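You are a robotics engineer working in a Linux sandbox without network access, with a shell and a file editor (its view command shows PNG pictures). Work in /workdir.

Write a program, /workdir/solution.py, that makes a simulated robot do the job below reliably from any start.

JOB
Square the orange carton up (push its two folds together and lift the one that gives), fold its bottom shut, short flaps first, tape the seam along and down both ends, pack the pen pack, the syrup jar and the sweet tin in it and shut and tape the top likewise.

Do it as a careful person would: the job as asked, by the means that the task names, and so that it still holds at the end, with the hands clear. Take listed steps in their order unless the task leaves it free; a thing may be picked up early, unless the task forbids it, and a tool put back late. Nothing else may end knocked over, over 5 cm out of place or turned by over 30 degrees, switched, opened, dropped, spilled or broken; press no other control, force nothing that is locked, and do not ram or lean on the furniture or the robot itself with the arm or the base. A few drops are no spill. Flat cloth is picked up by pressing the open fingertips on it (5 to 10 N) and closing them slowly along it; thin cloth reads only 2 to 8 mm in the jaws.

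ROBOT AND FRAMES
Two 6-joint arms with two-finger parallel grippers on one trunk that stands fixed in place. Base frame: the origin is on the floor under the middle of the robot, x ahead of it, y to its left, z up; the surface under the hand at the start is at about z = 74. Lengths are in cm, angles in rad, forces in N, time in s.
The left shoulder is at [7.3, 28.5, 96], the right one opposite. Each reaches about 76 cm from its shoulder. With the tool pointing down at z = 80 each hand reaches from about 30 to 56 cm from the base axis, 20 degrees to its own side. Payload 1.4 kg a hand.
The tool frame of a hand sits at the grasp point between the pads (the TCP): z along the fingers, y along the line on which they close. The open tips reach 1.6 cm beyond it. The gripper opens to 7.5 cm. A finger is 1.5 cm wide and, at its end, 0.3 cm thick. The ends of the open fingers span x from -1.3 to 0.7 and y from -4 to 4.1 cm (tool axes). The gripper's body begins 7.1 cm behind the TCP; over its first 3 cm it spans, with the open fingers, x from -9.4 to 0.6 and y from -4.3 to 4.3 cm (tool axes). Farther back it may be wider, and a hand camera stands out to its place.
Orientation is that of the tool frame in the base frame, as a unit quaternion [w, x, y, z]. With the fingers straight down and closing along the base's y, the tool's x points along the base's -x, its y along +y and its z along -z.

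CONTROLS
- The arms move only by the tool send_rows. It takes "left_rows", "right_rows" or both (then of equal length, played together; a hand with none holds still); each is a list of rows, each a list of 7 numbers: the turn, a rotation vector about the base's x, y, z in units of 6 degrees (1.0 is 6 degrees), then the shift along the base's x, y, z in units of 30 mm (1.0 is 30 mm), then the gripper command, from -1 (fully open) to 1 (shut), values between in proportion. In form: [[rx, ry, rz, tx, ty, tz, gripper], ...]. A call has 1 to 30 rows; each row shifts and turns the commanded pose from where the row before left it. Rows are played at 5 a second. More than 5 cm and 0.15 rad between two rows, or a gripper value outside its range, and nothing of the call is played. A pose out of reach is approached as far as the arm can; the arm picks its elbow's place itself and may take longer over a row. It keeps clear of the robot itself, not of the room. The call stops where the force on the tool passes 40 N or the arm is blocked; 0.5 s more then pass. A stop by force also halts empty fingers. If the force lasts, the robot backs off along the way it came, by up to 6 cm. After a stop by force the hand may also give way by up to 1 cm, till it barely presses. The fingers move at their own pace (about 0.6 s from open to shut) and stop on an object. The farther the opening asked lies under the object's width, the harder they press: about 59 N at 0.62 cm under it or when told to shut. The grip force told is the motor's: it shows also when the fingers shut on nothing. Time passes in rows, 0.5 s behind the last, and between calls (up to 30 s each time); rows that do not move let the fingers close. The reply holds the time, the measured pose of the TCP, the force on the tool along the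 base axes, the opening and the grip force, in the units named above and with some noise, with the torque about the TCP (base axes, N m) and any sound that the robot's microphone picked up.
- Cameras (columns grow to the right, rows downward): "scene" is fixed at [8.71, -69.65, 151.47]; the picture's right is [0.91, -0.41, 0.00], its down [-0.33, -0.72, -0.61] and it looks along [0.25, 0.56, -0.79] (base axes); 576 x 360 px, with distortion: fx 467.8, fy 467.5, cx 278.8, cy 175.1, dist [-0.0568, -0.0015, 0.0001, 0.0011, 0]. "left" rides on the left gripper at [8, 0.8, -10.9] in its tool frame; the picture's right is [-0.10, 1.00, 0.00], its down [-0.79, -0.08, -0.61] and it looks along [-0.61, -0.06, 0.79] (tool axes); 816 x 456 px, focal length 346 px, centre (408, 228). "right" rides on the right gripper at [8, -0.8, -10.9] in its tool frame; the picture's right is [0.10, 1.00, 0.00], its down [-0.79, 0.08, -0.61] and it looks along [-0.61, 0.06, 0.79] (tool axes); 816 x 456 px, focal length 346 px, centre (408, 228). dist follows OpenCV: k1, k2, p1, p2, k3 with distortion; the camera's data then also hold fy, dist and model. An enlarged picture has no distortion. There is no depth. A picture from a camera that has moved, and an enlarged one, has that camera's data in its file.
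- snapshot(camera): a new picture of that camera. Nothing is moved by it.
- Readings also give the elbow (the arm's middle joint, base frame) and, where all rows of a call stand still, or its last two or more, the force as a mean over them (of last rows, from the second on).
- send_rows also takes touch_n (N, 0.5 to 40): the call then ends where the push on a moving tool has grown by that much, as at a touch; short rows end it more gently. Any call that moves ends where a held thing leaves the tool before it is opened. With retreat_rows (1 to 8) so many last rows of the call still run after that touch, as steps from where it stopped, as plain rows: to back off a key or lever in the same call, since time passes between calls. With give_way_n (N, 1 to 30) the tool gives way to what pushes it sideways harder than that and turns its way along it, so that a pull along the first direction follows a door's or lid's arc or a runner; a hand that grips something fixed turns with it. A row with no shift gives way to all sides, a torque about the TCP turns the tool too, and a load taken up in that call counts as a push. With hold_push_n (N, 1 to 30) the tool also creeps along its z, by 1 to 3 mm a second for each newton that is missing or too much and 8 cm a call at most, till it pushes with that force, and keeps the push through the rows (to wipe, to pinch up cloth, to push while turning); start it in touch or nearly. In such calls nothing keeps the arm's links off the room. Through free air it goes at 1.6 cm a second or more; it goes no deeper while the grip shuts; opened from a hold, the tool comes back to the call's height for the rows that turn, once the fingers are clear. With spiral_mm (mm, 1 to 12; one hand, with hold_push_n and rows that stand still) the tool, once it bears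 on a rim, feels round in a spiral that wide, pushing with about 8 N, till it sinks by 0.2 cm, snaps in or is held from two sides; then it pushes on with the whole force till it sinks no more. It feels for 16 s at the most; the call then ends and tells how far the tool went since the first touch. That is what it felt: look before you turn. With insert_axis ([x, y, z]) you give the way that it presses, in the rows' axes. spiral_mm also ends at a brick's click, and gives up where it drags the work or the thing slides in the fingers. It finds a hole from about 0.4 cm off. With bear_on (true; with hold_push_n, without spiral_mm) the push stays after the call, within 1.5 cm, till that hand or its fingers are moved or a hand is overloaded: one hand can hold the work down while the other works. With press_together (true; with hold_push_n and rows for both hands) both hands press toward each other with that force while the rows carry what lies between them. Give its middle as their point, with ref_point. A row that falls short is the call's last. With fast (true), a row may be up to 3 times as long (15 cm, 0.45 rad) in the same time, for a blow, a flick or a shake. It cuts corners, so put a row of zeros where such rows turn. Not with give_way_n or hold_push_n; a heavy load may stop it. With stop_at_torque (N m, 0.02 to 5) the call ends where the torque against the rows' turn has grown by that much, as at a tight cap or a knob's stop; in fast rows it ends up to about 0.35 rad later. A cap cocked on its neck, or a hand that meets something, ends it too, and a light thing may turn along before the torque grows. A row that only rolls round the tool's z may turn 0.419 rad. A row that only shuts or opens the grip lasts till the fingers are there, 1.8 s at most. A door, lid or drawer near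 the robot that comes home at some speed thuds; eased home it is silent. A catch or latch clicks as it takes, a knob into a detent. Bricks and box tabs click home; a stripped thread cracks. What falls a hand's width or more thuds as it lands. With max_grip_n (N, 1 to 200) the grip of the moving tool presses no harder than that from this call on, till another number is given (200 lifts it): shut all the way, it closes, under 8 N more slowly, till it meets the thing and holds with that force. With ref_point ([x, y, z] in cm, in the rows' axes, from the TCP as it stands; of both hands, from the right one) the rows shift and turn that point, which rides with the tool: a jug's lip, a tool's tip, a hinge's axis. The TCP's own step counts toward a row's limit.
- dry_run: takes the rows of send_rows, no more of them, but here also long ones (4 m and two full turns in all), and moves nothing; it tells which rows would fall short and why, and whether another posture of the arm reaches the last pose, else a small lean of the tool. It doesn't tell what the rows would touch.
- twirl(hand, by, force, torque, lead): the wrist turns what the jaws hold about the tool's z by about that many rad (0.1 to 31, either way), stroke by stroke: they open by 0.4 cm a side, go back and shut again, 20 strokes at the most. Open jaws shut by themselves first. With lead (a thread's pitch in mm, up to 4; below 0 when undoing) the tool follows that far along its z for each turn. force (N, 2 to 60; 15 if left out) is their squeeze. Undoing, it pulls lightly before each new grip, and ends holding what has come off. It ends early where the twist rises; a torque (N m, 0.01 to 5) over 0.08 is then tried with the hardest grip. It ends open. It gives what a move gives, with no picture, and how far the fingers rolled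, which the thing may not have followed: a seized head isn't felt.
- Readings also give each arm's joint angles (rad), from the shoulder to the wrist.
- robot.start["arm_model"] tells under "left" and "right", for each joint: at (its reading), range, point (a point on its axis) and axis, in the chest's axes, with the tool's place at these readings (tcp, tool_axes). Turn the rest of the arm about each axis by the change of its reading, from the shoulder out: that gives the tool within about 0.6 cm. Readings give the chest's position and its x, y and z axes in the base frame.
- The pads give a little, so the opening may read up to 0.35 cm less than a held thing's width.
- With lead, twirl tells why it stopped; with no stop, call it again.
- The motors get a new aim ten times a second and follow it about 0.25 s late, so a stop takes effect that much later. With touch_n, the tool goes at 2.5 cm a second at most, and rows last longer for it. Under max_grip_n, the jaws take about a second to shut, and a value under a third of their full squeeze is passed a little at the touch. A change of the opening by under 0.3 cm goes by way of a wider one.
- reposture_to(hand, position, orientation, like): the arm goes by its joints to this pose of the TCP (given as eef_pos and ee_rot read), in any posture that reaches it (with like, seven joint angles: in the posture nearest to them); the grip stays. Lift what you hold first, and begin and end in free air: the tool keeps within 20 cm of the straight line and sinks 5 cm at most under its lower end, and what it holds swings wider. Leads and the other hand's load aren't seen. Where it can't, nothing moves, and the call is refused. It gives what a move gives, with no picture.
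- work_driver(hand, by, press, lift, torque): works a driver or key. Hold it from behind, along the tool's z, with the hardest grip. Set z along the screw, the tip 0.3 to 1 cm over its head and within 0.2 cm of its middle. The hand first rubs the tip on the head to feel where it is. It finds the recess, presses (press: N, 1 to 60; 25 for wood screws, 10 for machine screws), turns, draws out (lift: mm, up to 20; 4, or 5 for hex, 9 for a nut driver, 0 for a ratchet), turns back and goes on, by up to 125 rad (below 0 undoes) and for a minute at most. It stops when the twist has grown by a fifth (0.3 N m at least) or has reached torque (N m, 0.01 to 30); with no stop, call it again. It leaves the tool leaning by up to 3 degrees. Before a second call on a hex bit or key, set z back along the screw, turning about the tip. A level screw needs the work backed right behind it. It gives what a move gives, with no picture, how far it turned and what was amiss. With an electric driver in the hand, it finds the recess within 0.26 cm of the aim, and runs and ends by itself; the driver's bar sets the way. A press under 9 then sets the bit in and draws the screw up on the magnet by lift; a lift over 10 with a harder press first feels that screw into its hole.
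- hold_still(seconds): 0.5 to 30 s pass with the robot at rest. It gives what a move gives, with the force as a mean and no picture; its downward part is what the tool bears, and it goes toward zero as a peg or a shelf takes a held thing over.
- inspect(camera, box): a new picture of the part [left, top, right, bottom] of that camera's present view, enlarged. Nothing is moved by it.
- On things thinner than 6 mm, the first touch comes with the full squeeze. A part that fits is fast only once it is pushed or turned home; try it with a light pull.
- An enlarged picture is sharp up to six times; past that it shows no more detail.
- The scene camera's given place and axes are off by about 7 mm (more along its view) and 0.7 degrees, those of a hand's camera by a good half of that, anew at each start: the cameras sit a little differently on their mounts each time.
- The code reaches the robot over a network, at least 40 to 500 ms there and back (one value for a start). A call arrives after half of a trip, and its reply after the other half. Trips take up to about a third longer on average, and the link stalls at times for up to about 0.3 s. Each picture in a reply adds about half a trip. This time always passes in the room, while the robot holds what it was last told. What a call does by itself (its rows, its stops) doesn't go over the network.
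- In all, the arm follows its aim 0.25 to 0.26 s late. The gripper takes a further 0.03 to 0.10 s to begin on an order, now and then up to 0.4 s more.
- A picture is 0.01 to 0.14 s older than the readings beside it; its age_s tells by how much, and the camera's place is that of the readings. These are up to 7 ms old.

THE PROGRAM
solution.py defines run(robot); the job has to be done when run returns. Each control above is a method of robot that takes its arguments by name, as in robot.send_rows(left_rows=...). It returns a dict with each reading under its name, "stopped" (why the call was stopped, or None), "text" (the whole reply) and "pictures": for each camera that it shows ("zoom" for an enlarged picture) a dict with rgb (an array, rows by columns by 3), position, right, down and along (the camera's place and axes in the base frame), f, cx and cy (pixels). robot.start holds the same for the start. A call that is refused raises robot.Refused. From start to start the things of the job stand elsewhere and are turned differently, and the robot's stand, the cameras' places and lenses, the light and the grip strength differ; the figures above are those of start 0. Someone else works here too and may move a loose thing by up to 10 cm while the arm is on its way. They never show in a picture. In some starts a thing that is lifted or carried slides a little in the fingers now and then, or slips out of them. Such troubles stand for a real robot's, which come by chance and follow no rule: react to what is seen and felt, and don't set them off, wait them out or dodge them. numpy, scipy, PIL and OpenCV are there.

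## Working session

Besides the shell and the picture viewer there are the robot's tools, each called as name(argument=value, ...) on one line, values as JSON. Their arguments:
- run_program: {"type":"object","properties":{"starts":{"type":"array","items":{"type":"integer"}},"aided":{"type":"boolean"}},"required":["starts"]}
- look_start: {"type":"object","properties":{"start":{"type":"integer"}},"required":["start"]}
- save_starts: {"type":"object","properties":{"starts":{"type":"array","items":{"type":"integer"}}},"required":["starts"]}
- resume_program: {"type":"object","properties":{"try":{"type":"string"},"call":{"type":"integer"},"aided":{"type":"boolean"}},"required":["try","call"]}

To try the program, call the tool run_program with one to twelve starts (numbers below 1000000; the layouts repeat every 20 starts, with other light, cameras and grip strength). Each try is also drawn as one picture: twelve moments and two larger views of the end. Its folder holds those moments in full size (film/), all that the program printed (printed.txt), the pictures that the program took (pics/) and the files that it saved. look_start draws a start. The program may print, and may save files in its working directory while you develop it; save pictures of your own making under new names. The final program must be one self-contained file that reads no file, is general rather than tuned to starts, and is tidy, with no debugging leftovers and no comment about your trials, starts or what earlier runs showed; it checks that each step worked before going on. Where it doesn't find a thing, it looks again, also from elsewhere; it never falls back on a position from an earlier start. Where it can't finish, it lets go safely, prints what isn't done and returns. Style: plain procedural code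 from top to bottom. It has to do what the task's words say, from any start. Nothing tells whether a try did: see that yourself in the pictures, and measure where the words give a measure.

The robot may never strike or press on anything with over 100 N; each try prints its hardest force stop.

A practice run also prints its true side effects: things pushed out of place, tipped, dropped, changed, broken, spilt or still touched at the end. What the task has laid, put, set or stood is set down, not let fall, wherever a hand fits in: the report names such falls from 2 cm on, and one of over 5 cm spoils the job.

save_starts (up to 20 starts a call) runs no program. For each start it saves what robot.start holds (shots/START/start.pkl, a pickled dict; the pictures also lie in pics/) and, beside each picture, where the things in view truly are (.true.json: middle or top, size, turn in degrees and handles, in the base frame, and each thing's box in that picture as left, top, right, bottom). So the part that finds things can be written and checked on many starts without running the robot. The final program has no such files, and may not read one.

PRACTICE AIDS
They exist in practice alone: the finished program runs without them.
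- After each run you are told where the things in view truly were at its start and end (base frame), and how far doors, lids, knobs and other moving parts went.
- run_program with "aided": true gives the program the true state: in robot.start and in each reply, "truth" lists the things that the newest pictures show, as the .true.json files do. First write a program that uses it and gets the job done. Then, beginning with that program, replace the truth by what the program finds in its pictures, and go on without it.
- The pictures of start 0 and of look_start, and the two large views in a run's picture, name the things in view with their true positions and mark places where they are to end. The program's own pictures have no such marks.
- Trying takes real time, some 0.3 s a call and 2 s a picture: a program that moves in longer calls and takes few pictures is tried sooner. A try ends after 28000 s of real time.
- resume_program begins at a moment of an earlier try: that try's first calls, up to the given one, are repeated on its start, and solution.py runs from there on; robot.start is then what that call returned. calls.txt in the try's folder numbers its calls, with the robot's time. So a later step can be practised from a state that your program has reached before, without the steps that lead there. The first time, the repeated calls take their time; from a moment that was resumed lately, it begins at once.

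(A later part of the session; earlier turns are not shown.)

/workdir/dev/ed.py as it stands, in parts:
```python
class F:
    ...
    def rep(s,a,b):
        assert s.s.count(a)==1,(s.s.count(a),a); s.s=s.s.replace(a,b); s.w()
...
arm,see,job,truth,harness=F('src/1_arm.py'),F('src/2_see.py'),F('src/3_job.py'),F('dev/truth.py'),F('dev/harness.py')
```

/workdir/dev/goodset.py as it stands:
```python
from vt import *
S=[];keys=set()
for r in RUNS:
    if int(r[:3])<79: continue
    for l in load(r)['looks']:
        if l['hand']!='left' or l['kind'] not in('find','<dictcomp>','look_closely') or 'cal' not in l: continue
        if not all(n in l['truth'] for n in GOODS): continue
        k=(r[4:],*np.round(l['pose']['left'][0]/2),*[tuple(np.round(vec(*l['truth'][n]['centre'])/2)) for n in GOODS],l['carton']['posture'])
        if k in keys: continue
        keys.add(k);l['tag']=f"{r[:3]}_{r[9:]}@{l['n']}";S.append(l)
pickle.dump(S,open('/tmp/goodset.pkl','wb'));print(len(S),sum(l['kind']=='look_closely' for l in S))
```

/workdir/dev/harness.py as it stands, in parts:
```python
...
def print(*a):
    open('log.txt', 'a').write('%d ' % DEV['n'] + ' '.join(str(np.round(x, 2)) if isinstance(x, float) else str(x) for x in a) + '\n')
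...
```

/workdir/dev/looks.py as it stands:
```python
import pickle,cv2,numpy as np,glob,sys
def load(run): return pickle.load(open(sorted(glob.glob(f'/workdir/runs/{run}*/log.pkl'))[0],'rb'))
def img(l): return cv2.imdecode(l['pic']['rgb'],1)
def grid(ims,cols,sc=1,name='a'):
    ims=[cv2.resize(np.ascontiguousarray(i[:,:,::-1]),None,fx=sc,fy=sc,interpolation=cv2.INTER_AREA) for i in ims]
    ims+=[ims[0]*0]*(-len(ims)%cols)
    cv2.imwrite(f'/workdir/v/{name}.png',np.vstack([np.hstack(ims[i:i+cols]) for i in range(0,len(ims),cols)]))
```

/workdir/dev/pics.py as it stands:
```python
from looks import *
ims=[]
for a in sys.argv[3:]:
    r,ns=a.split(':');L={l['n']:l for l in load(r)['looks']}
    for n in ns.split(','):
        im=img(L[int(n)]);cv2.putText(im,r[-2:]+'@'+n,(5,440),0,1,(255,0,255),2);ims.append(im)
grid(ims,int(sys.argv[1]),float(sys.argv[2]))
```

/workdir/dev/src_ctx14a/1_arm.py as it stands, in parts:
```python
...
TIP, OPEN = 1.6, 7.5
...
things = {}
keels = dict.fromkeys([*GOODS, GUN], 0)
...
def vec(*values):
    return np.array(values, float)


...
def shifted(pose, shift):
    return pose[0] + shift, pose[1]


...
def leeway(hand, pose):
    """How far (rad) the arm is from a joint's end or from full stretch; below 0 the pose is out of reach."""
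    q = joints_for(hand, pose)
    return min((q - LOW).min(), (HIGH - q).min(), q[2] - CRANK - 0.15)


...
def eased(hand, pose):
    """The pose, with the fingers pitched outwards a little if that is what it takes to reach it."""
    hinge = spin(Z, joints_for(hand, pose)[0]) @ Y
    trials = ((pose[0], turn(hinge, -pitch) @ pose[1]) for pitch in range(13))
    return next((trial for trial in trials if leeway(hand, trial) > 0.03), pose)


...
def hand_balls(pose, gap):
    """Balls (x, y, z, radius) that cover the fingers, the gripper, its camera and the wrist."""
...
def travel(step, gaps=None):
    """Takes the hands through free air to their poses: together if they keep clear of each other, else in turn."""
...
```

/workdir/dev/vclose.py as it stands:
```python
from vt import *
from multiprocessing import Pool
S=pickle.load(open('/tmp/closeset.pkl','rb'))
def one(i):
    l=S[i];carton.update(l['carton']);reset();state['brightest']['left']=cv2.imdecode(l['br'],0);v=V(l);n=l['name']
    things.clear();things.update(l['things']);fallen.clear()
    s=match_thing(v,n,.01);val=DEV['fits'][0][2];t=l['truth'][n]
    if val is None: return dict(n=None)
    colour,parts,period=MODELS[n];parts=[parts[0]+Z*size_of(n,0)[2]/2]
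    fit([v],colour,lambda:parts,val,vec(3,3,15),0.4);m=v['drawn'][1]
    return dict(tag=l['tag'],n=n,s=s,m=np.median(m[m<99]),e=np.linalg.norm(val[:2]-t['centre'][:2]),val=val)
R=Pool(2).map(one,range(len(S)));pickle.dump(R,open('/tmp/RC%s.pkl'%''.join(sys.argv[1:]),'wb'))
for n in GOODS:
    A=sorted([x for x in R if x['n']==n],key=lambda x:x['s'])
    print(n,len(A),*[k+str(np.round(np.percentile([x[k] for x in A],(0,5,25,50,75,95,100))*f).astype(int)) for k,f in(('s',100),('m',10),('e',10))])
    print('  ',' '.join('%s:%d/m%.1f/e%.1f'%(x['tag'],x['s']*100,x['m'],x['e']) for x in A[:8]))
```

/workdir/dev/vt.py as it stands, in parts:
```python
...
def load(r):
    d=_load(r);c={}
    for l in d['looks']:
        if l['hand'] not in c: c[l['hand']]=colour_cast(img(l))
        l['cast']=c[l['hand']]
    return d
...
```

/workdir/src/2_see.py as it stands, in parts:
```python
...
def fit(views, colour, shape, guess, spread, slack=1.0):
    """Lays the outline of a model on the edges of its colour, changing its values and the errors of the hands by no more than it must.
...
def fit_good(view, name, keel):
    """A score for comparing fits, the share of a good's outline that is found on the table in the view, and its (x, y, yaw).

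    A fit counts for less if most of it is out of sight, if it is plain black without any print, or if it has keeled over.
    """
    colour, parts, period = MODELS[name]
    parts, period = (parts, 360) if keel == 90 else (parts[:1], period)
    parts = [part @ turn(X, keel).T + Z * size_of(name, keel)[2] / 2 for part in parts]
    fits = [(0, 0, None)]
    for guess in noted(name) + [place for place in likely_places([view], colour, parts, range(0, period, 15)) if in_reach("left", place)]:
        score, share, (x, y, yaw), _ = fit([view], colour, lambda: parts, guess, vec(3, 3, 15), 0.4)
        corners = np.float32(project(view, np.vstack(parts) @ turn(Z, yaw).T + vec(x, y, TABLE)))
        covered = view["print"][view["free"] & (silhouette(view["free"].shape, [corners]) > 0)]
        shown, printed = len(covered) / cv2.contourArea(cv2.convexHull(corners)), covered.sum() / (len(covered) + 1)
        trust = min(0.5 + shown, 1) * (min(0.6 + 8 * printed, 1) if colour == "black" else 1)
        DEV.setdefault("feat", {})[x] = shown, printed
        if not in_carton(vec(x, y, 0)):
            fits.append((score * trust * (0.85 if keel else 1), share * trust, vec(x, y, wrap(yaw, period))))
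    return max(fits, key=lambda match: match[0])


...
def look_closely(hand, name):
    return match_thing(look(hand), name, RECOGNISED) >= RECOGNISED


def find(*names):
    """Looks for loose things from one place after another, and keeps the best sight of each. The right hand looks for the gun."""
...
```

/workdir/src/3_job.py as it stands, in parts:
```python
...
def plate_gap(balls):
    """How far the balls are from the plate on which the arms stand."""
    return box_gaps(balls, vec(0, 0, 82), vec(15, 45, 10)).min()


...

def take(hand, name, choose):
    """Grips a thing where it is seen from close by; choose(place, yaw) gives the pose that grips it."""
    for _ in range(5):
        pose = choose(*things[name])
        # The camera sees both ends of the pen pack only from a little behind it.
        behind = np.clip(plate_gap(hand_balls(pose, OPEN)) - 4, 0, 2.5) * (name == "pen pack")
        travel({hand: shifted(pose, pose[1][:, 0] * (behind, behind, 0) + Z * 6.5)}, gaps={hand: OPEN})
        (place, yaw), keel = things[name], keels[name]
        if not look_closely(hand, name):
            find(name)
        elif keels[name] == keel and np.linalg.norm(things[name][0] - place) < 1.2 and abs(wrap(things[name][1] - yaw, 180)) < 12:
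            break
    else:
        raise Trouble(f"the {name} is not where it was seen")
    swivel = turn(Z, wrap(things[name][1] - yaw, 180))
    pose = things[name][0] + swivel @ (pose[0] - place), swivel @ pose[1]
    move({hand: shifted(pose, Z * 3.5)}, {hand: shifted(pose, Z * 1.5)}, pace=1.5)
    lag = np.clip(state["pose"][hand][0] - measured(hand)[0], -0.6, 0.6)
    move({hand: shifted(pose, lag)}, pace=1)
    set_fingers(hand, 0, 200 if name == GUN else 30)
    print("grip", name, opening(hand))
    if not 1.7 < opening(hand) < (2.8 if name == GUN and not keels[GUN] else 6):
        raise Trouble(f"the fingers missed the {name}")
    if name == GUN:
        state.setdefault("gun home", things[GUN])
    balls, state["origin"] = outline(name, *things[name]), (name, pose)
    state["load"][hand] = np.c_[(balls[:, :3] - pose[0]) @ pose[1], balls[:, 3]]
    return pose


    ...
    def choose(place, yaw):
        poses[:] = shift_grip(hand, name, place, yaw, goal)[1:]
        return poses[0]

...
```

```bash
cd /workdir; cp -r src dev/src_ctx15a; sed -n 1,427p src/1_arm.py
```

```text
"""Erects a flat carton, tapes its bottom, packs three goods and tapes its top.

Lengths are in cm and forces in N; angles are in degrees, joint angles in rad. A pose is a pair (position, axes) of a TCP.
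The arms are soft, so a push is made by commanding a pose as far beyond the contact as the joints will give.
"""
import itertools
import re
from contextlib import suppress

import cv2
import numpy as np
from scipy.optimize import minimize
from scipy.spatial.transform import Rotation

X, Y, Z = np.eye(3)
TABLE = 74.0
HANDS = ("left", "right")
SIDE = {"left": 1, "right": -1}

LOW = np.array([-2.58, -1.536, 0.035, -1.536, 0.035, -2.059])
HIGH = np.array([2.58, 2.059, 3.054, 1.536, 3.107, 2.059])
STIFFNESS = np.array([8000, 8000, 8000, 1000, 1000, 1000])
UPPER_ARM, FOREARM, CRANK = 26.4, np.hypot(24.5, 6.0), np.arctan2(6.0, 24.5)
WRIST_TO_TCP = np.array([4.4, 0, 16.63])
TIP, OPEN = 1.6, 7.5

# Both hands and the tape gun reach every side of a carton that stands here with its seam at this heading.
WORK_PLACE, WORK_SEAM = np.array([40.5, 1.0, 0.0]), -26.0
FLAT_PLACE = np.array([38.0, -10.0, 0.0])
# Half length, half width and height of the room that the carton takes in each posture.
BULK = {"flat": (13, 18, 1.3), "tube": (13, 9, 21.5), "inverted": (11, 8, 26.2), "on end": (10, 8, 21.5), "upright": (11, 8, 19)}
# Height of the hinges of the upper long flaps.
RIM = {"inverted": 92.65, "upright": 85.45}
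# Each wall's heading from the seam, its distance from the middle and the height of its flap's hinge over the rim.
WALLS = {"far": (0, 10.6, -0.35), "near": (180, 10.6, -0.35), "left": (90, 7.8, 0), "right": (-90, 7.8, 0)}
# Length, width and height.
GOODS = {"pen pack": (13.0, 4.5, 2.2), "syrup jar": (4.8, 4.8, 3.8), "sweet tin": (5.2, 5.2, 2.8)}
# The gun's frame lies where its handle is gripped: x towards the nose, z up when it lies on the table.
GUN, GUN_WEIGHT = "tape gun", 4.3
GUN_ROLL, GUN_ROLLER, GUN_MASS = np.array([9.1, 2.85, 0]), np.array([19.9, -3.0, 0]), np.array([8.0, 1.7, 0])
NO_BALLS = np.zeros((0, 4))

state = {}
carton = {}
# The (place, yaw) of each loose thing, the angle by which it has keeled over, and those that may have fallen.
things = {}
keels = dict.fromkeys([*GOODS, GUN], 0)
fallen = set()
# How far each arm's joints and its shoulder truly are from where the readings put them.
joint_errors = dict.fromkeys(HANDS, np.zeros(6))
shoulder_errors = dict.fromkeys(HANDS, np.zeros(3))


class Trouble(Exception):
    """A step did not work, and may be tried again."""


class Defeat(Exception):
    """The job cannot be finished."""


# ---------------------------------------------------------------- geometry

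def vec(*values):
    return np.array(values, float)


def unit(v):
    return v / np.linalg.norm(v)


def sin(degrees):
    return np.sin(np.radians(degrees))


def cos(degrees):
    return np.cos(np.radians(degrees))


def heading(degrees):
    return vec(cos(degrees), sin(degrees), 0)


def bearing(v):
    return np.degrees(np.arctan2(v[1], v[0]))


def wrap(degrees, period=360):
    return (degrees + period / 2) % period - period / 2


def spin(axis, angle):
    """The turn by an angle in rad about a unit axis."""
    x, y, z = axis
    cross = np.array([[0, -z, y], [z, 0, -x], [-y, x, 0]])
    return np.eye(3) + np.sin(angle) * cross + (1 - np.cos(angle)) * cross @ cross


def turn(axis, degrees):
    return spin(axis, np.radians(degrees))


def rotvec(axes):
    return Rotation.from_matrix(axes).as_rotvec()


def rotmat(v):
    return Rotation.from_rotvec(v).as_matrix()


def down(yaw):
    """Tool axes with the fingers down and the camera on the side away from the heading yaw."""
    return turn(Z, yaw) @ np.diag([-1.0, 1.0, -1.0])


def slant(way, lean, yaw):
    """The axes down(yaw), leant so that the fingers point towards the heading way."""
    return turn(heading(way + 90), -lean) @ down(yaw)


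def tip_at(point, axes):
    return point - axes[:, 2] * TIP, axes


def shifted(pose, shift):
    return pose[0] + shift, pose[1]


def gun_frame(place, yaw, keel):
    """The gun's frame when it rests on the table keeled over by an angle: 0 is flat, 90 on its roll of tape and 180 upside down."""
    pitch, height = (np.interp(keel, (0, 25, 90, 180), values) for values in ((0, 12, 21, 4), (2.9, 3.8, 4.6, 2.4)))
    return place + Z * (TABLE + height), turn(Z, yaw) @ turn(Y, -pitch) @ turn(X, -keel)


# ---------------------------------------------------------------- the arms

def other(hand):
    return HANDS[hand == "left"]


def shoulder(hand):
    return vec(6, 30 * SIDE[hand], 96) + shoulder_errors[hand]


def chain(hand, readings):
    """The elbow, the end of the forearm and the pose at these joint angles."""
    q = readings + joint_errors[hand]
    swivel = spin(Z, q[0])
    elbow = shoulder(hand) + swivel @ (2 * X + spin(Y, q[1])[:, 2] * UPPER_ARM)
    forearm = elbow + swivel @ spin(Y, q[1] + q[2] - CRANK)[:, 2] * FOREARM
    wrist = swivel @ spin(Y, q[1] + q[2] + q[3])
    axes = wrist @ spin(X, q[4] - np.pi / 2) @ spin(Z, q[5])
    return elbow, forearm, (forearm + wrist[:, 2] * 7.4 + axes @ WRIST_TO_TCP, axes)


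def pose_of(hand, q):
    return chain(hand, q)[2]


def joints_for(hand, pose):
    wrist = pose[0] - pose[1] @ WRIST_TO_TCP - shoulder(hand)
    swivel = np.arctan2(wrist[1], wrist[0])
    axes = spin(Z, -swivel) @ pose[1]
    pitch = (np.arctan2(axes[0, 2], axes[2, 2]) + 1) % (2 * np.pi) - 1
    out, up = np.hypot(*wrist[:2]) - 2 - 7.4 * np.sin(pitch), wrist[2] - 7.4 * np.cos(pitch)
    stretch = (out ** 2 + up ** 2 - UPPER_ARM ** 2 - FOREARM ** 2) / (2 * UPPER_ARM * FOREARM)
    bend = np.arccos(np.clip(stretch, -1, 1))
    lift = np.arctan2(out, up) - np.arctan2(FOREARM * np.sin(bend), UPPER_ARM + FOREARM * np.cos(bend))
    return vec(swivel, lift, bend + CRANK - np.sqrt(2 * max(stretch - 1, 0)), pitch - lift - bend - CRANK,
               np.arccos(np.clip(axes[1, 2], -1, 1)), np.arctan2(axes[1, 0], axes[1, 1])) - joint_errors[hand]


def leeway(hand, pose):
    """How far (rad) the arm is from a joint's end or from full stretch; below 0 the pose is out of reach."""
    q = joints_for(hand, pose)
    return min((q - LOW).min(), (HIGH - q).min(), q[2] - CRANK - 0.15)


def bent(hand, pose, change):
    """What becomes of a pose if the joint angles change by so much."""
    q = joints_for(hand, pose)
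    (position, axes), (moved, turned) = pose_of(hand, q), pose_of(hand, q + change)
    return pose[0] + moved - position, turned @ axes.T @ pose[1]


def as_read(hand, pose):
    return shifted(bent(hand, pose, -joint_errors[hand]), -shoulder_errors[hand])


def as_true(hand, pose):
    return bent(hand, shifted(pose, shoulder_errors[hand]), joint_errors[hand])


def calibrate(hand, twist):
    """Puts a twist (degrees, tool axes) by which the hand is seen to be off down to the joints of its wrist.

    The readings are right about the place of a hand that points straight down in front of its shoulder.
    """
    q, commanded = joints_for(hand, measured(hand)), as_read(hand, state["pose"][hand])
    home = vec(45, 30 * SIDE[hand], 85), down(0)
    hinges = spin(Z, -q[5]) @ np.column_stack([spin(X, np.pi / 2 - q[4]) @ Y, X, Z])
    joint_errors[hand] = np.clip(joint_errors[hand] + np.r_[0, 0, 0, np.linalg.solve(hinges, np.radians(twist))], -0.14, 0.14)
    shoulder_errors[hand] = shoulder_errors[hand] + home[0] - as_true(hand, home)[0]
    state["pose"][hand] = as_true(hand, commanded)


def eased(hand, pose):
    """The pose, with the fingers pitched outwards a little if that is what it takes to reach it."""
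    hinge = spin(Z, joints_for(hand, pose)[0]) @ Y
    trials = ((pose[0], turn(hinge, -pitch) @ pose[1]) for pitch in range(13))
    return next((trial for trial in trials if leeway(hand, trial) > 0.03), pose)


def loaded(hand, pose, *loads):
    """The pose to command so that the soft arm stands at pose while it exerts these (force, point) loads."""
    q = joints_for(hand, pose)
    position, axes = pose_of(hand, q)
    torque = np.zeros(6)
    for joint, nudge in enumerate(np.eye(6) * 1e-4):
        moved, turned = pose_of(hand, q + nudge)
        for force, point in loads:
            torque[joint] += force @ (moved - position + (turned - axes) @ axes.T @ (point - pose[0])) * 1e4
    return bent(hand, pose, np.clip(q + torque / STIFFNESS, LOW, HIGH) - q)


def pushing(hand, point, axes, force):
    """A step that holds the fingertips at a point while they push with a force."""
    return {hand: loaded(hand, tip_at(point, axes), (force, point))}


def hand_balls(pose, gap):
    """Balls (x, y, z, radius) that cover the fingers, the gripper, its camera and the wrist."""
    balls = [(8, 0, -10.9, 2.2), (4, 0, -12, 1.2), (-4.4, 0, -11, 4), (-4.4, 0, -17, 5)]
    for side in (-1, 1):
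        balls += [(0, side * (gap / 2 + 0.2), 1, 0.6), (-0.5, side * (gap / 2 + 0.5), -1.5, 1.1), (-1.5, side * (gap / 2 + 0.8), -4.5, 2),
                  (-0.7, side * 3, -8.4, 1.8), (-8.1, side * 3, -8.4, 1.8)]
    return placed(np.array(balls), pose)


def placed(balls, pose):
    return np.c_[pose[0] + balls[:, :3] @ pose[1].T, balls[:, 3]]


def arm_balls(hand, q):
    elbow, forearm, pose = chain(hand, q)
    links = [(*(elbow + (forearm - elbow) * k / 3), 5.5) for k in range(4)]
    return np.vstack([hand_balls(pose, state["gap"][hand]), placed(state["load"][hand], pose), links])


def ball_gaps(balls, others):
    return (np.linalg.norm(balls[:, None, :3] - others[None, :, :3], axis=2) - others[None, :, 3]).min(axis=1, initial=99) - balls[:, 3]


def box_gaps(balls, centre, half, axes=np.eye(3)):
    beyond = np.abs((balls[:, :3] - centre) @ axes) - half
    return np.linalg.norm(np.maximum(beyond, 0), axis=1) + np.minimum(beyond.max(axis=1), 0) - balls[:, 3]


def carton_gaps(balls):
    return box_gaps(balls, carton["centre"] + Z * TABLE, BULK[carton["posture"]], turn(Z, carton["seam"]))


def clearances(balls, others):
    """How far each ball is from what lies on the table, the robot's plate and mast, the back of the table, the carton and other balls."""
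    return np.array([balls[:, 2] - balls[:, 3] - TABLE - 4,
                     box_gaps(balls, vec(0, 0, 90), vec(15, 45, 2)),
                     box_gaps(balls, vec(-10, 0, 120), vec(8, 10, 40)),
                     box_gaps(balls, vec(66, -25, 86), vec(2, 38, 17), turn(Y, 36)),
                     carton_gaps(balls),
                     ball_gaps(balls, others) - 1])


# ---------------------------------------------------------------- moving

def call(control, **arguments):
    try:
        reply = getattr(state["robot"], control)(**arguments)
    except state["robot"].Refused as refusal:
        raise Trouble(f"{control} was refused: {refusal}")
    if "left_eef_pos" in reply:
        state["reply"] = reply
    state["heard"] += str(reply.get("heard", ""))
    return reply


def reading(hand):
    return vec(*state["reply"][hand + "_eef_pos"]), Rotation.from_quat(np.roll(state["reply"][hand + "_ee_rot"], -1)).as_matrix()


def measured(hand):
    return as_true(hand, reading(hand))


def fingertip(hand):
    position, axes = measured(hand)
    return position + axes[:, 2] * TIP


def opening(hand):
    return state["reply"][hand + "_finger_gap"]


def between(a, b, share):
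    return a[0] + (b[0] - a[0]) * share, rotmat(rotvec(b[1] @ a[1].T) * share) @ a[1]


def apart(a, b):
    """The distance and the angle (rad) between two poses."""
    return vec(np.linalg.norm(b[0] - a[0]), np.linalg.norm(rotvec(b[1] @ a[1].T)))


def play(paths, **options):
    """Sends one call of rows, each a (pose, gap), and keeps track of the commanded poses."""
    rows, before = {}, dict(state["pose"])
    for hand, path in paths.items():
        poses = [as_read(hand, before[hand])] + [as_read(hand, pose) for pose, _ in path]
        rows[hand + "_rows"] = [np.r_[rotvec(b[1] @ a[1].T) / np.radians(6), (b[0] - a[0]) / 3, 1 - 2 * gap / OPEN].tolist()
                                for a, b, (_, gap) in zip(poses, poses[1:], path)]
    reply = call("send_rows", **rows, **options)
    for hand, path in paths.items():
        state["pose"][hand], state["gap"][hand] = path[-1]
    short = [text for key, text in reply.items() if "out of reach" in key]
    if reply["stopped"] or short:
        for hand in paths:
            state["pose"][hand] = measured(hand)
            state["adrift"].add(hand)
        if not reply["stopped"]:
            row, lack = int(re.search(r"\d+", short[0]).group()), max(map(float, re.findall(r"([\d.]+) cm", short[0])), default=0)
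            for hand, path in paths.items():
                start, end = path[row - 2][0] if row > 1 else before[hand], path[row - 1][0]
                halted = any(key.startswith(hand) and "out of reach" in key for key in reply)
                state["pose"][hand] = between(end, start, halted * min(lack / (apart(start, end)[0] + 0.01), 1))
        raise Trouble(reply["stopped"] or short[0])


def move(*steps, gaps=None, pace=2.0, **options):
    """Moves along straight lines through steps, each a dict of poses by hand, at pace cm a row.

    gaps gives by hand the opening of the fingers, or a list of openings, one for each step.
    """
    last = dict(state["pose"])
    paths = {hand: [] for hand in HANDS if any(hand in step for step in steps)}
    openings = {hand: np.broadcast_to((gaps or {}).get(hand, state["gap"][hand]), len(steps)) for hand in paths}
    for k, wanted in enumerate(steps):
        step = {hand: eased(hand, pose) for hand, pose in wanted.items()}
        count = int(max((apart(last[hand], pose) / (pace, min(0.05 * pace, 0.14))).max() for hand, pose in step.items())) + 1
        for hand, path in paths.items():
            path += [(between(last[hand], step.get(hand, last[hand]), (i + 1) / count), openings[hand][k]) for i in range(count)]
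        last.update(step)
    for hand, path in paths.items():
        if min(leeway(hand, pose) for pose, _ in path) < min(leeway(hand, state["pose"][hand]), 0) - 0.03:
            raise Trouble(f"the {hand} hand cannot reach that far")
    for first in range(0, max(len(path) for path in paths.values()), 30):
        play({hand: path[first:first + 30] for hand, path in paths.items()}, **options)


def set_fingers(hand, gap, squeeze=200):
    call("send_rows", **{hand + "_rows": [[0] * 6 + [1 - 2 * gap / OPEN]] * 2}, max_grip_n=squeeze)
    state["gap"][hand] = gap


def joint_path(hand, *corners):
    """Joint angles along straight lines through the corners, a row apart; a loaded hand goes slower."""
    path, row = [], vec(4.4, 0.13) * (0.75 if len(state["load"][hand]) else 1)
    for a, b in zip(corners, corners[1:]):
        poses = [pose_of(hand, q) for q in np.linspace(a, b, 5)]
        count = 4 * max((apart(*pair) / row).max() for pair in zip(poses, poses[1:]))
        path += list(np.linspace(a, b, int(count) + 2)[1:])
    return path


def plan(hand, joints, goal):
    """A path of joint angles that keeps clear of things: straight if it can be, else by way of the best of many detours."""
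    start = joints[hand]
    others = np.vstack([arm_balls(other(hand), joints[other(hand)]), [(*shoulder(h), 3) for h in HANDS]])
    ends = [clearances(arm_balls(hand, q), others) for q in (start, goal)]

    def intrusion(path):
        total = 0
        for q in path:
            wanted = np.minimum(4, np.minimum(ends[0] + 6 * np.abs(q - start).max(), ends[1] + 6 * np.abs(q - goal).max()))
            total += ((wanted - clearances(arm_balls(hand, q), others)).max(axis=1, initial=0) ** 2).sum()
            total += 50 * (np.abs(joints_for(hand, pose_of(hand, q)) - q).max() > 0.01)
        return total

    random = np.random.default_rng(0)
    via, best = (start + goal) / 2, joint_path(hand, start, goal)
    least = intrusion(best)
    for _ in range(150):
        if least < 1:
            break
        trial = np.clip(via + random.normal(size=6) * random.uniform(0.05, 0.45), LOW + vec(0.1, 0.3, 0.5, 0.1, 0.1, 0.1), HIGH - 0.1)
        path = joint_path(hand, start, trial, goal)
        depth = intrusion(path)
        if depth + 0.2 * len(path) < least + 0.2 * len(best):
            via, best, least = trial, path, depth
    return best


def travel(step, gaps=None):
    """Takes the hands through free air to their poses: together if they keep clear of each other, else in turn."""
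    paths, joints = {}, {hand: joints_for(hand, state["pose"][hand]) for hand in HANDS}
    for hand, wanted in step.items():
        pose = eased(hand, wanted)
        if leeway(hand, pose) < -0.02:
            raise Trouble(f"the {hand} hand cannot reach that far")
        paths[hand] = plan(hand, joints, joints_for(hand, pose))
        joints[hand] = paths[hand][-1]
    rows = [{hand: path[min(k, len(path) - 1)] for hand, path in paths.items()} for k in range(max(map(len, paths.values())))]
    if len(paths) == 2:
        room = [ball_gaps(*[arm_balls(hand, q) for hand, q in row.items()]).min() for row in rows]
        if min(room) < min(8, room[0], room[-1]):
            rows = [{hand: q} for hand, path in paths.items() for q in path]
    move(*[{hand: pose_of(hand, q) for hand, q in row.items()} for row in rows], gaps=gaps, pace=4.8)


def settle(step):
    """Travels with open hands to poses away from the work; after a stop, this also puts the commanded poses right."""
    pending = {hand: pose for hand, pose in step.items() if apart(state["pose"][hand], pose).max() > 0.01 or state["gap"][hand] < OPEN}
    if pending:
        travel(pending, gaps=dict.fromkeys(pending, OPEN))
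    for hand in state["adrift"] & set(step):
        position, axes = as_read(hand, state["pose"][hand])
        call("reposture_to", hand=hand, position=position.tolist(), orientation=np.roll(Rotation.from_matrix(axes).as_quat(), 1).tolist())
        state["adrift"].remove(hand)
```

```bash
cd /workdir; cat dev/ed.py; ./py dev/goodset.py; time ./py dev/vgood.py; cp /tmp/R.pkl /tmp/R_before.pkl; awk '$1>=455' runs/093_start81/log.txt | cut -c1-170 | head -70
```

```text
class F:
    def __init__(s,p): s.p='/workdir/'+p; s.s=open(s.p).read()
    def rep(s,a,b):
        assert s.s.count(a)==1,(s.s.count(a),a); s.s=s.s.replace(a,b); s.w()
    def cut(s,a,b,new):
        i=s.s.index(a);j=s.s.index(b,i) if b else len(s.s);s.s=s.s[:i]+new+s.s[j:]; s.w()
    def w(s): open(s.p,'w').write(s.s)
arm,see,job,truth,harness=F('src/1_arm.py'),F('src/2_see.py'),F('src/3_job.py'),F('dev/truth.py'),F('dev/harness.py')
810 503
pen pack 0 216 true pct s[46 56 67 77 94 96] vis[ 16  30  64 102 104 105] pr[ 1  8 16 21 34 38] keels 
   false 1 46/v46/p0/e34
pen pack 1 158 true pct s[45 65 77 81 97 97] vis[ 28  71  92 102 102 102] pr[ 7 14 21 25 30 37] keels 
   false 4 84/v91/p22/e2 56/v63/p0/e30 56/v55/p0/e30 49/v18/p22/e3
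syrup jar 0 235 true pct s[45 60 82 87 92 93] vis[ 19  32  68 104 107 109] pr[ 0  0  0  2  9 13] keels 
   false 0 
syrup jar 1 122 true pct s[24 33 93 94 95 95] vis[102 102 102 102 102 103] pr[0 0 2 4 7 8] keels 
   false 2 79/v40/p4/e3 62/v25/p0/e2
sweet tin 0 203 true pct s[45 47 69 84 90 93] vis[ 18  52  90 104 106 107] pr[ 0  0  0  5 11 14] keels 
   false 1 56/v105/p0/e4
sweet tin 1 140 true pct s[40 65 91 94 96 96] vis[ 61  92 101 102 102 102] pr[ 0  0  2  4  9 10] keels 
   false 2 91/v98/p0/e2 86/v101/p7/e2
473 top end -13 12 [-0.2  1.1  0.5]
479   ! ['roll', 'move', 'move', 'play'] {'heard': 'rip, snap, rip'}
479 near end 16 [-0.7 -0.6  0.5] 1
480   ! ['end_strip', 'move', 'move', 'play'] {'heard': 'snap'}
482   ! ['tape', 'move', 'move', 'play'] {'stopped': 'stopped in row 29 (right hand): the held thing left the tool; the commanded pose is now the measured one', 'heard': 
482 Trouble while trying to tape the seam: stopped in row 29 (right hand): the held thing left the tool; the commanded pose is now the measured one.
483 trouble  [40.1  1.7] se-30 sh-2 fa92 ne90 le90 ri90 l [ 1.  10.9  4.5] F[-0.2 -0.2 -0.5] r [ 18.8 -23.9  20.6] F[2.8 1.2 1.5]
491 upr [40.3  1.6] se-30 sh-3 fa90 ne90 le88 ri90 up0.96 E[ 0.2 -0. ] 0 -1
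493 yellower 6666666667 6766657898 788 666
493 == 12 995s 17:52:25
495 gun 62,-12,-6 .84 E23.1 T90
497 gun NOT .00 k180  T90 [41.2, -22.9, 82.7] 146.0
499 gun 61,-15,-178 .91 E24.3 T90
501 gun NOT .00 k90  T90 [39.5, -25.1, 82.7] 81.0
503 gun 58,-15,179 .90 E21.8 T90
505 gun NOT .00 k90  T90 [39.5, -25.1, 82.7] 81.0
507 gun 59,-15,-178 .92 E23.3 T90
509 gun NOT .00 k90  T90 [39.2, -25.4, 82.7] 70.0
511 gun 61,-15,-180 .92 E25.2 T90
513 gun NOT .00 k90  T90 [39.0, -25.5, 82.7] 66.0
515 gun 58,-15,-180 .92 E22.5 T90
515 Trouble while trying to move the tape gun: the tape gun is not where it was seen.
516 trouble  [40.1  1.7] se-30 sh-2 fa92 ne90 le90 ri90 l [-22.5  10.3  18.3] F[2.  0.8 0.4] r [  5.7 -47.3  13.7] F[ 3.3 -0.6  2.4]
522 gun 58,-15,-180 .92 E22.4 T90
524 gun NOT .00  T90 [39.0, -25.5, 82.7] 66.0
526 gun 58,-16,-180 .91 E22.2 T90
528 gun NOT .00 k90  T90 [39.0, -25.5, 82.7] 66.0
530 gun 59,-15,-178 .91 E23.0 T90
532 gun NOT .00  T90 [39.0, -25.5, 82.7] 66.0
534 gun 58,-16,-180 .93 E22.2 T90
536 gun NOT .00  T90 [39.0, -25.5, 82.7] 66.0
538 gun 58,-15,-180 .92 E22.2 T90
540 gun NOT .00 k90  T90 [39.0, -25.5, 82.7] 66.0
542 gun 58,-15,179 .91 E22.5 T90
542 Trouble while trying to move the tape gun: the tape gun is not where it was seen.
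543 trouble  [40.1  1.7] se-30 sh-2 fa92 ne90 le90 ri90 l [-22.6  10.1  18.2] F[0.5 0.6 0.7] r [  6.1 -47.4  13.9] F[2.8 1.6 1.6]
549 gun 58,-15,-180 .92 E22.2 T90
551 gun NOT .00  T90 [39.0, -25.5, 82.7] 66.0
553 gun 58,-15,180 .92 E22.6 T90
555 gun NOT .00  T90 [39.0, -25.5, 82.7] 66.0
557 gun 58,-16,-180 .93 E22.2 T90
559 gun NOT .00 k90  T90 [39.0, -25.5, 82.7] 66.0
561 gun 58,-15,-179 .92 E22.6 T90
563 gun NOT .00 k90  T90 [39.0, -25.5, 82.7] 66.0
565 gun 59,-15,-178 .92 E23.4 T90
567 gun NOT .00 k90  T90 [39.0, -25.5, 82.7] 66.0
569 gun 58,-16,180 .92 E22.1 T90
569 Trouble while trying to move the tape gun: the tape gun is not where it was seen.
570 trouble  [40.1  1.7] se-30 sh-2 fa92 ne90 le90 ri90 l [-22.7  10.   18.1] F[0.7 0.8 0.3] r [  5.9 -47.3  13.9] F[5.3 0.5 3.3]
576 gun 58,-16,-179 .92 E22.3 T90
578 gun NOT .00 k90  T90 [39.0, -25.5, 82.7] 66.0
580 gun 59,-15,-179 .92 E23.3 T90
582 gun NOT .00  T90 [39.0, -25.5, 82.7] 66.0
584 gun 58,-15,-179 .92 E22.6 T90
586 gun NOT .00 k90  T90 [39.0, -25.5, 82.7] 66.0
588 gun 60,-15,-178 .92 E24.5 T90
590 gun NOT .00 k90  T90 [38.9, -25.5, 82.7] 65.0
592 gun 57,-15,-179 .93 E22.0 T90
594 gun NOT .00  T90 [38.9, -25.5, 82.7] 65.0
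596 gun 58,-15,-178 .92 E22.4 T90
596 Trouble while trying to move the tape gun: the tape gun is not where it was seen.
597 trouble  [40.1  1.7] se-30 sh-2 fa92 ne90 le90 ri90 l [-22.8   9.9  18.1] F[-0.1  0.4  0.9] r [  5.9 -47.4  13.9] F[4.3 0.5 3.3]
603 gun 58,-15,-179 .93 E22.2 T90
605 gun NOT .00 k90  T90 [38.9, -25.5, 82.7] 65.0
607 gun 58,-15,-180 .92 E22.3 T90
609 gun NOT .00  T90 [38.9, -25.5, 82.7] 65.0
611 gun 57,-15,-179 .93 E22.1 T90
613 gun NOT .00  T90 [38.9, -25.5, 82.7] 65.0
615 gun 58,-15,-180 .92 E22.4 T90
617 gun NOT .00  T90 [38.9, -25.5, 82.7] 65.0
real	2m5.962s
user	4m6.319s
sys	0m0.405s
```

```bash
cd /workdir; ./py dev/pics.py 2 .7 093_start81:490,491,495,497,499,515 2>&1 | tail -2; ls runs/093_start81/film | tail -4; grep -n "^482" runs/093_start81/log.txt | cut -c150-400
```

```text
08_820s.png
09_963s.png
10_1129s.png
11_1270s.png
 measured one', 'heard': 'thud', 'stopped in row 29 (right hand)': 'the held thing left the tool; the commanded pose is now th
ne.
```

View /workdir/v/a.png

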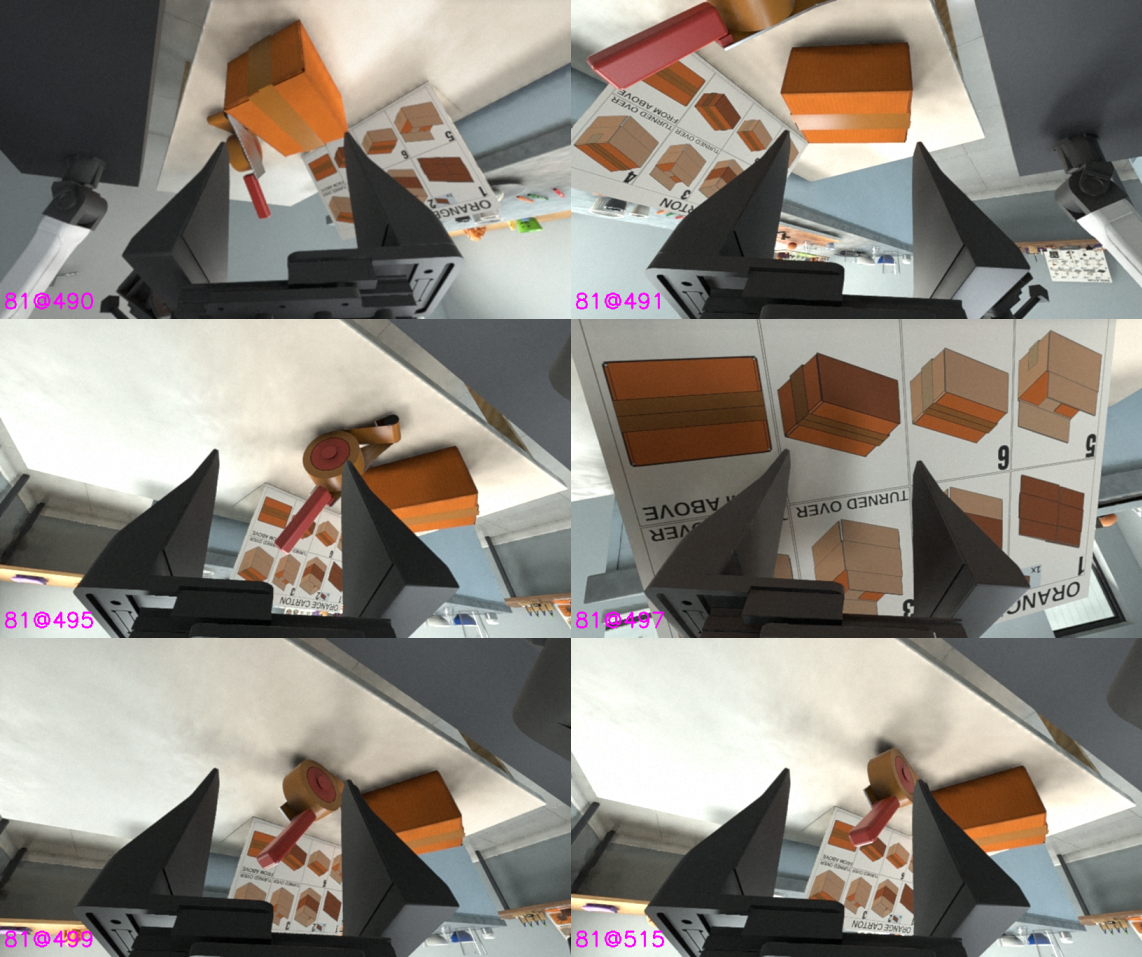

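```bash
cd /workdir; cat > /tmp/e.py <<'E'
from ed import *
see.rep('''score, share, (x, y, yaw), _ = fit([view], colour, lambda: parts, guess, vec(3, 3, 15), 0.4)''',
'''score, share, (x, y, yaw, _), _ = fit([view], colour, lambda scale: [part * scale for part in parts], np.r_[guess, 1], vec(3, 3, 15, 0.015), 0.4)''')
job.rep('''    for _ in range(5):
        pose = choose(*things[name])
        # The camera sees both ends of the pen pack only from a little behind it.
        behind = np.clip(plate_gap(hand_balls(pose, OPEN)) - 4, 0, 2.5) * (name == "pen pack")
        travel({hand: shifted(pose, pose[1][:, 0] * (behind, behind, 0) + Z * 6.5)}, gaps={hand: OPEN})
        (place, yaw), keel = things[name], keels[name]
        if not look_closely(hand, name):
            find(name)
''','''    for _ in range(5):
        (place, yaw), keel = things[name], keels[name]
        pose = choose(place, yaw)
        if not seen_from_above(hand, name, pose):
            find(name)
''')
job.rep('''def take(hand, name, choose):''','''def seen_from_above(hand, name, pose):
    """Looks for a thing from over the pose that grips it; from higher up as well if need be, which moves the glare on it."""
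    # The camera sees both ends of the pen pack only from a little behind it.
    behind = np.clip(plate_gap(hand_balls(pose, OPEN)) - 4, 0, 2.5) * (name == "pen pack")
    for back, rise in ((behind, 6.5), (0, 9), (-1.5, 12)):
        lookout = shifted(pose, pose[1][:, 0] * (back, back, 0) + Z * rise)
        if rise < 7 or leeway(hand, eased(hand, lookout)) > 0:
            travel({hand: lookout}, gaps={hand: OPEN})
            if look_closely(hand, name):
                return True
    return False


def take(hand, name, choose):''')
E
./py /tmp/e.py; ./py dev/vclose.py 1; cat dev/gunset.py dev/vgun.py
```

```text
pen pack 114 s[36 67 78 82 91 97 97] m[-2  0  1  1  2  5 12] e[ 0  1  2  3  4  8 23]
   090_72@314:36/m0.1/e2.3 090_72@318:37/m0.1/e2.3 092_51@10:58/m1.0/e0.5 091_51@10:59/m1.0/e0.5 093_80@10:64/m1.2/e0.8 093_80@14:65/m1.1/e0.8 089_43@180:68/m0.3/e0.3 088_43@52:70/m0.0/e0.2
syrup jar 83 s[23 88 94 94 95 95 95] m[-1 -1  1  1  2  7 33] e[ 0  1  1  2  4  7 16]
   090_76@328:23/m-0.0/e0.5 090_76@330:64/m0.2/e0.8 085_50@21:83/m0.7/e0.3 090_64@22:83/m0.2/e0.2 092_69@324:87/m0.1/e0.1 088_58@66:89/m-0.1/e0.2 093_84@22:90/m0.4/e0.5 088_46@325:93/m-0.1/e0.3
sweet tin 109 s[30 65 91 93 95 96 96] m[-10  -5  -3  -2  -1   1   6] e[ 0  2  5  7  8 12 27]
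   090_77@311:29/m0.1/e0.6 090_77@313:48/m-0.3/e0.7 091_51@30:56/m-0.0/e0.2 091_51@32:63/m-0.2/e0.3 090_71@30:63/m-0.4/e0.2 089_58@140:64/m-0.4/e0.3 092_51@32:65/m-0.2/e0.1 093_85@265:73/m-0.2/e0.8
from vt import *
import fnmatch,pickle
S=[]
for r in [r for r in RUNS if r[:3] in('081','083','085','086','087','090','092') or r=='076_start48']:
    reset();L=load(r)['looks'];k=0;joint_errors.update(dict.fromkeys(HANDS,np.zeros(6)));shoulder_errors.update(dict.fromkeys(HANDS,np.zeros(3)));had=set()
    for i,l in enumerate(L):
        if l['hand']!='right':continue
        k+=1
        if k<6:V(l)
        if l.get('name')!=GUN:continue
        T=[m['truth'][GUN] for m in L[i:] if GUN in m['seen']]
        if not T:continue
        t=T[0];key=tuple(np.round(vec(*l['pic']['position'])/5))+tuple(np.round(vec(*t['centre'])/5))+(round(t['yaw']/20),t.get('tilt',0))
        if key in had:continue
        had.add(key);v=V(l);carton.update(l['carton']);far=l['kind']!='look_closely'
        if far:v=aligned(v)
        ke=90*round(t.get('tilt',0)/90);G=gun_frame(vec(0,0,0),t['yaw'],ke)[1]
        S.append(dict(tag=f"{r[1:3]}_{r[9:]}:{l['n']}",far=far,old=L[min(i+1,len(L)-1)]['things'].get(GUN),v={k:x for k,x in v.items() if k not in COLOURS and k not in('hue','saturation','black','rgb')},png=l['pic']['rgb'],cast=l['cast'],p=(vec(*t['centre'])-G@vec(5.5,2,0))*(1,1,0),yaw=t['yaw'],keel=ke))
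pickle.dump(S,open('/tmp/gunset.pkl','wb'));print(len(S))
from vt import *
import pickle
from multiprocessing import Pool
S=pickle.load(open('/tmp/gunset.pkl','rb'))
def f(s):
    rgb=cv2.imdecode(s['png'],1);v={**s['v'],'rgb':rgb,**colour_maps(rgb/(1 if os.environ.get('NOWB') else s['cast']))};things.clear();things.update({} if s['far'] else {GUN:(s['p']+(.8,-.6,0),s['yaw']+3)});t=time.process_time();DEV['fits']=None
    fallen.add(GUN);sh=match_thing(v,GUN,1e-9);k=keels[GUN];x=DEV['fits'][k][2]
    e=np.r_[((x*(1,1,0)-s['p'])@turn(Z,s['yaw']))[:2],wrap(x[2]-s['yaw'])] if x is not None else np.full(3,99.)
    return sh,e,k,time.process_time()-t,DEV['fits']
R=Pool(2).map(f,S);print('cpu',np.mean([r[3] for r in R]));n=0
for far in (True,False):
    for keel in (0,90,180):
        Q=[(s,r) for s,r in zip(S,R) if s['far']==far and s['keel']==keel];least=.75 if far else .5
        good=[r for s,r in Q if r[0]>=least and r[2]==keel and np.abs(r[1]/(3,3,15)).max()<1];E=np.array([r[1] for r in good])
        print('far' if far else 'close',keel,len(good),'/',len(Q),'mean',E.mean(axis=0),'sd',np.round(E.std(axis=0),2).tolist(),'max',np.abs(E).max(axis=0),'share',np.round(np.percentile([r[0] for r in good],(0,10,50)),2).tolist())
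        print('   missed',*[f"{s['tag']}({r[0]:.2f})" for s,r in Q if r[0]<least][:14])
        for s,r in Q:
            if r[0]>=min(least,.6) and not (r[2]==keel and np.abs(r[1]/(3,3,15)).max()<1) and (n:=n+1)<14:print('   WRONG',s['tag'],'%.2f'%r[0],r[1],r[2])
```

```bash
cd /workdir; time ./py dev/vgood.py
```

```text
pen pack 0 215 true pct s[48 56 67 78 94 96] vis[ 16  30  64 102 104 105] pr[ 1  8 16 22 34 38] keels 
   false 1 46/v46/p0/e34
pen pack 1 158 true pct s[49 66 77 81 97 97] vis[ 28  71  92 102 102 102] pr[ 7 14 22 25 30 37] keels 
   false 4 84/v93/p21/e2 56/v63/p0/e30 56/v55/p0/e30 52/v19/p21/e3
syrup jar 0 235 true pct s[45 60 83 87 92 93] vis[ 18  32  68 104 107 109] pr[ 0  0  0  2  9 13] keels 
   false 0 
syrup jar 1 122 true pct s[27 33 94 94 95 95] vis[102 102 102 102 102 103] pr[0 0 2 4 7 8] keels 
   false 2 79/v39/p4/e3 63/v24/p0/e2
sweet tin 0 203 true pct s[45 47 69 84 90 93] vis[ 18  52  91 104 106 107] pr[ 0  0  0  5 11 14] keels 
   false 1 56/v105/p0/e4
sweet tin 1 141 true pct s[40 73 91 94 96 96] vis[ 68  91 101 102 102 102] pr[ 0  0  2  4  9 10] keels 
   false 1 86/v101/p7/e2
real	1m46.439s
user	3m28.781s
sys	0m1.013s
```

```bash
cd /workdir; cat > /tmp/a.py <<'E'
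import pickle
for f in ('/tmp/R_before.pkl','/tmp/R.pkl'):
    R=pickle.load(open(f,'rb'))
    print([(x['tag'],x['n'][-3:],round(float(x['s']),2),x['tilt']) for x in R if x['close'] and x['own'] and x['s']<.56 and x['e']<2])
print([(x['tag'],x['n'][-3:],round(float(x['s']),2)) for x in R if x['close'] and x['own'] and '093_80' in x['tag']])
E
./py /tmp/a.py; ./py dev/pics.py 3 .55 090_start76:328,330 090_start77:311,313 090_start72:314 091_start51:30
```

```text
[('081_25@12', 'ack', 0.53, 0), ('088_46@128', 'ack', 0.53, 15), ('088_46@160', 'ack', 0.51, 14), ('088_46@162', 'ack', 0.46, 14), ('090_60@282', 'tin', 0.4, 86), ('090_64@315', 'jar', 0.33, 88), ('090_64@317', 'jar', 0.24, 88), ('090_78@307', 'jar', 0.32, 88), ('090_78@309', 'jar', 0.38, 88), ('090_78@319', 'jar', 0.38, 88), ('090_78@321', 'jar', 0.41, 88), ('090_78@392', 'jar', 0.35, 88), ('090_78@404', 'jar', 0.3, 88), ('090_78@406', 'jar', 0.31, 88), ('092_61@327', 'jar', 0.3, 88), ('092_61@337', 'jar', 0.32, 88), ('093_80@10', 'ack', 0.45, 0), ('093_80@14', 'ack', 0.45, 0), ('093_80@55', 'jar', 0.33, 0)]
[('081_25@12', 'ack', 0.53, 0), ('088_46@128', 'ack', 0.49, 15), ('088_46@160', 'ack', 0.52, 14), ('088_46@162', 'ack', 0.55, 14), ('090_60@282', 'tin', 0.4, 86), ('090_64@315', 'jar', 0.36, 88), ('090_64@317', 'jar', 0.27, 88), ('090_78@307', 'jar', 0.3, 88), ('090_78@309', 'jar', 0.38, 88), ('090_78@319', 'jar', 0.33, 88), ('090_78@321', 'jar', 0.45, 88), ('090_78@392', 'jar', 0.36, 88), ('090_78@404', 'jar', 0.27, 88), ('090_78@406', 'jar', 0.31, 88), ('092_61@327', 'jar', 0.3, 88), ('092_61@337', 'jar', 0.33, 88)]
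[('093_80@10', 'ack', 0.64), ('093_80@14', 'ack', 0.65), ('093_80@55', 'jar', 0.95)]
```

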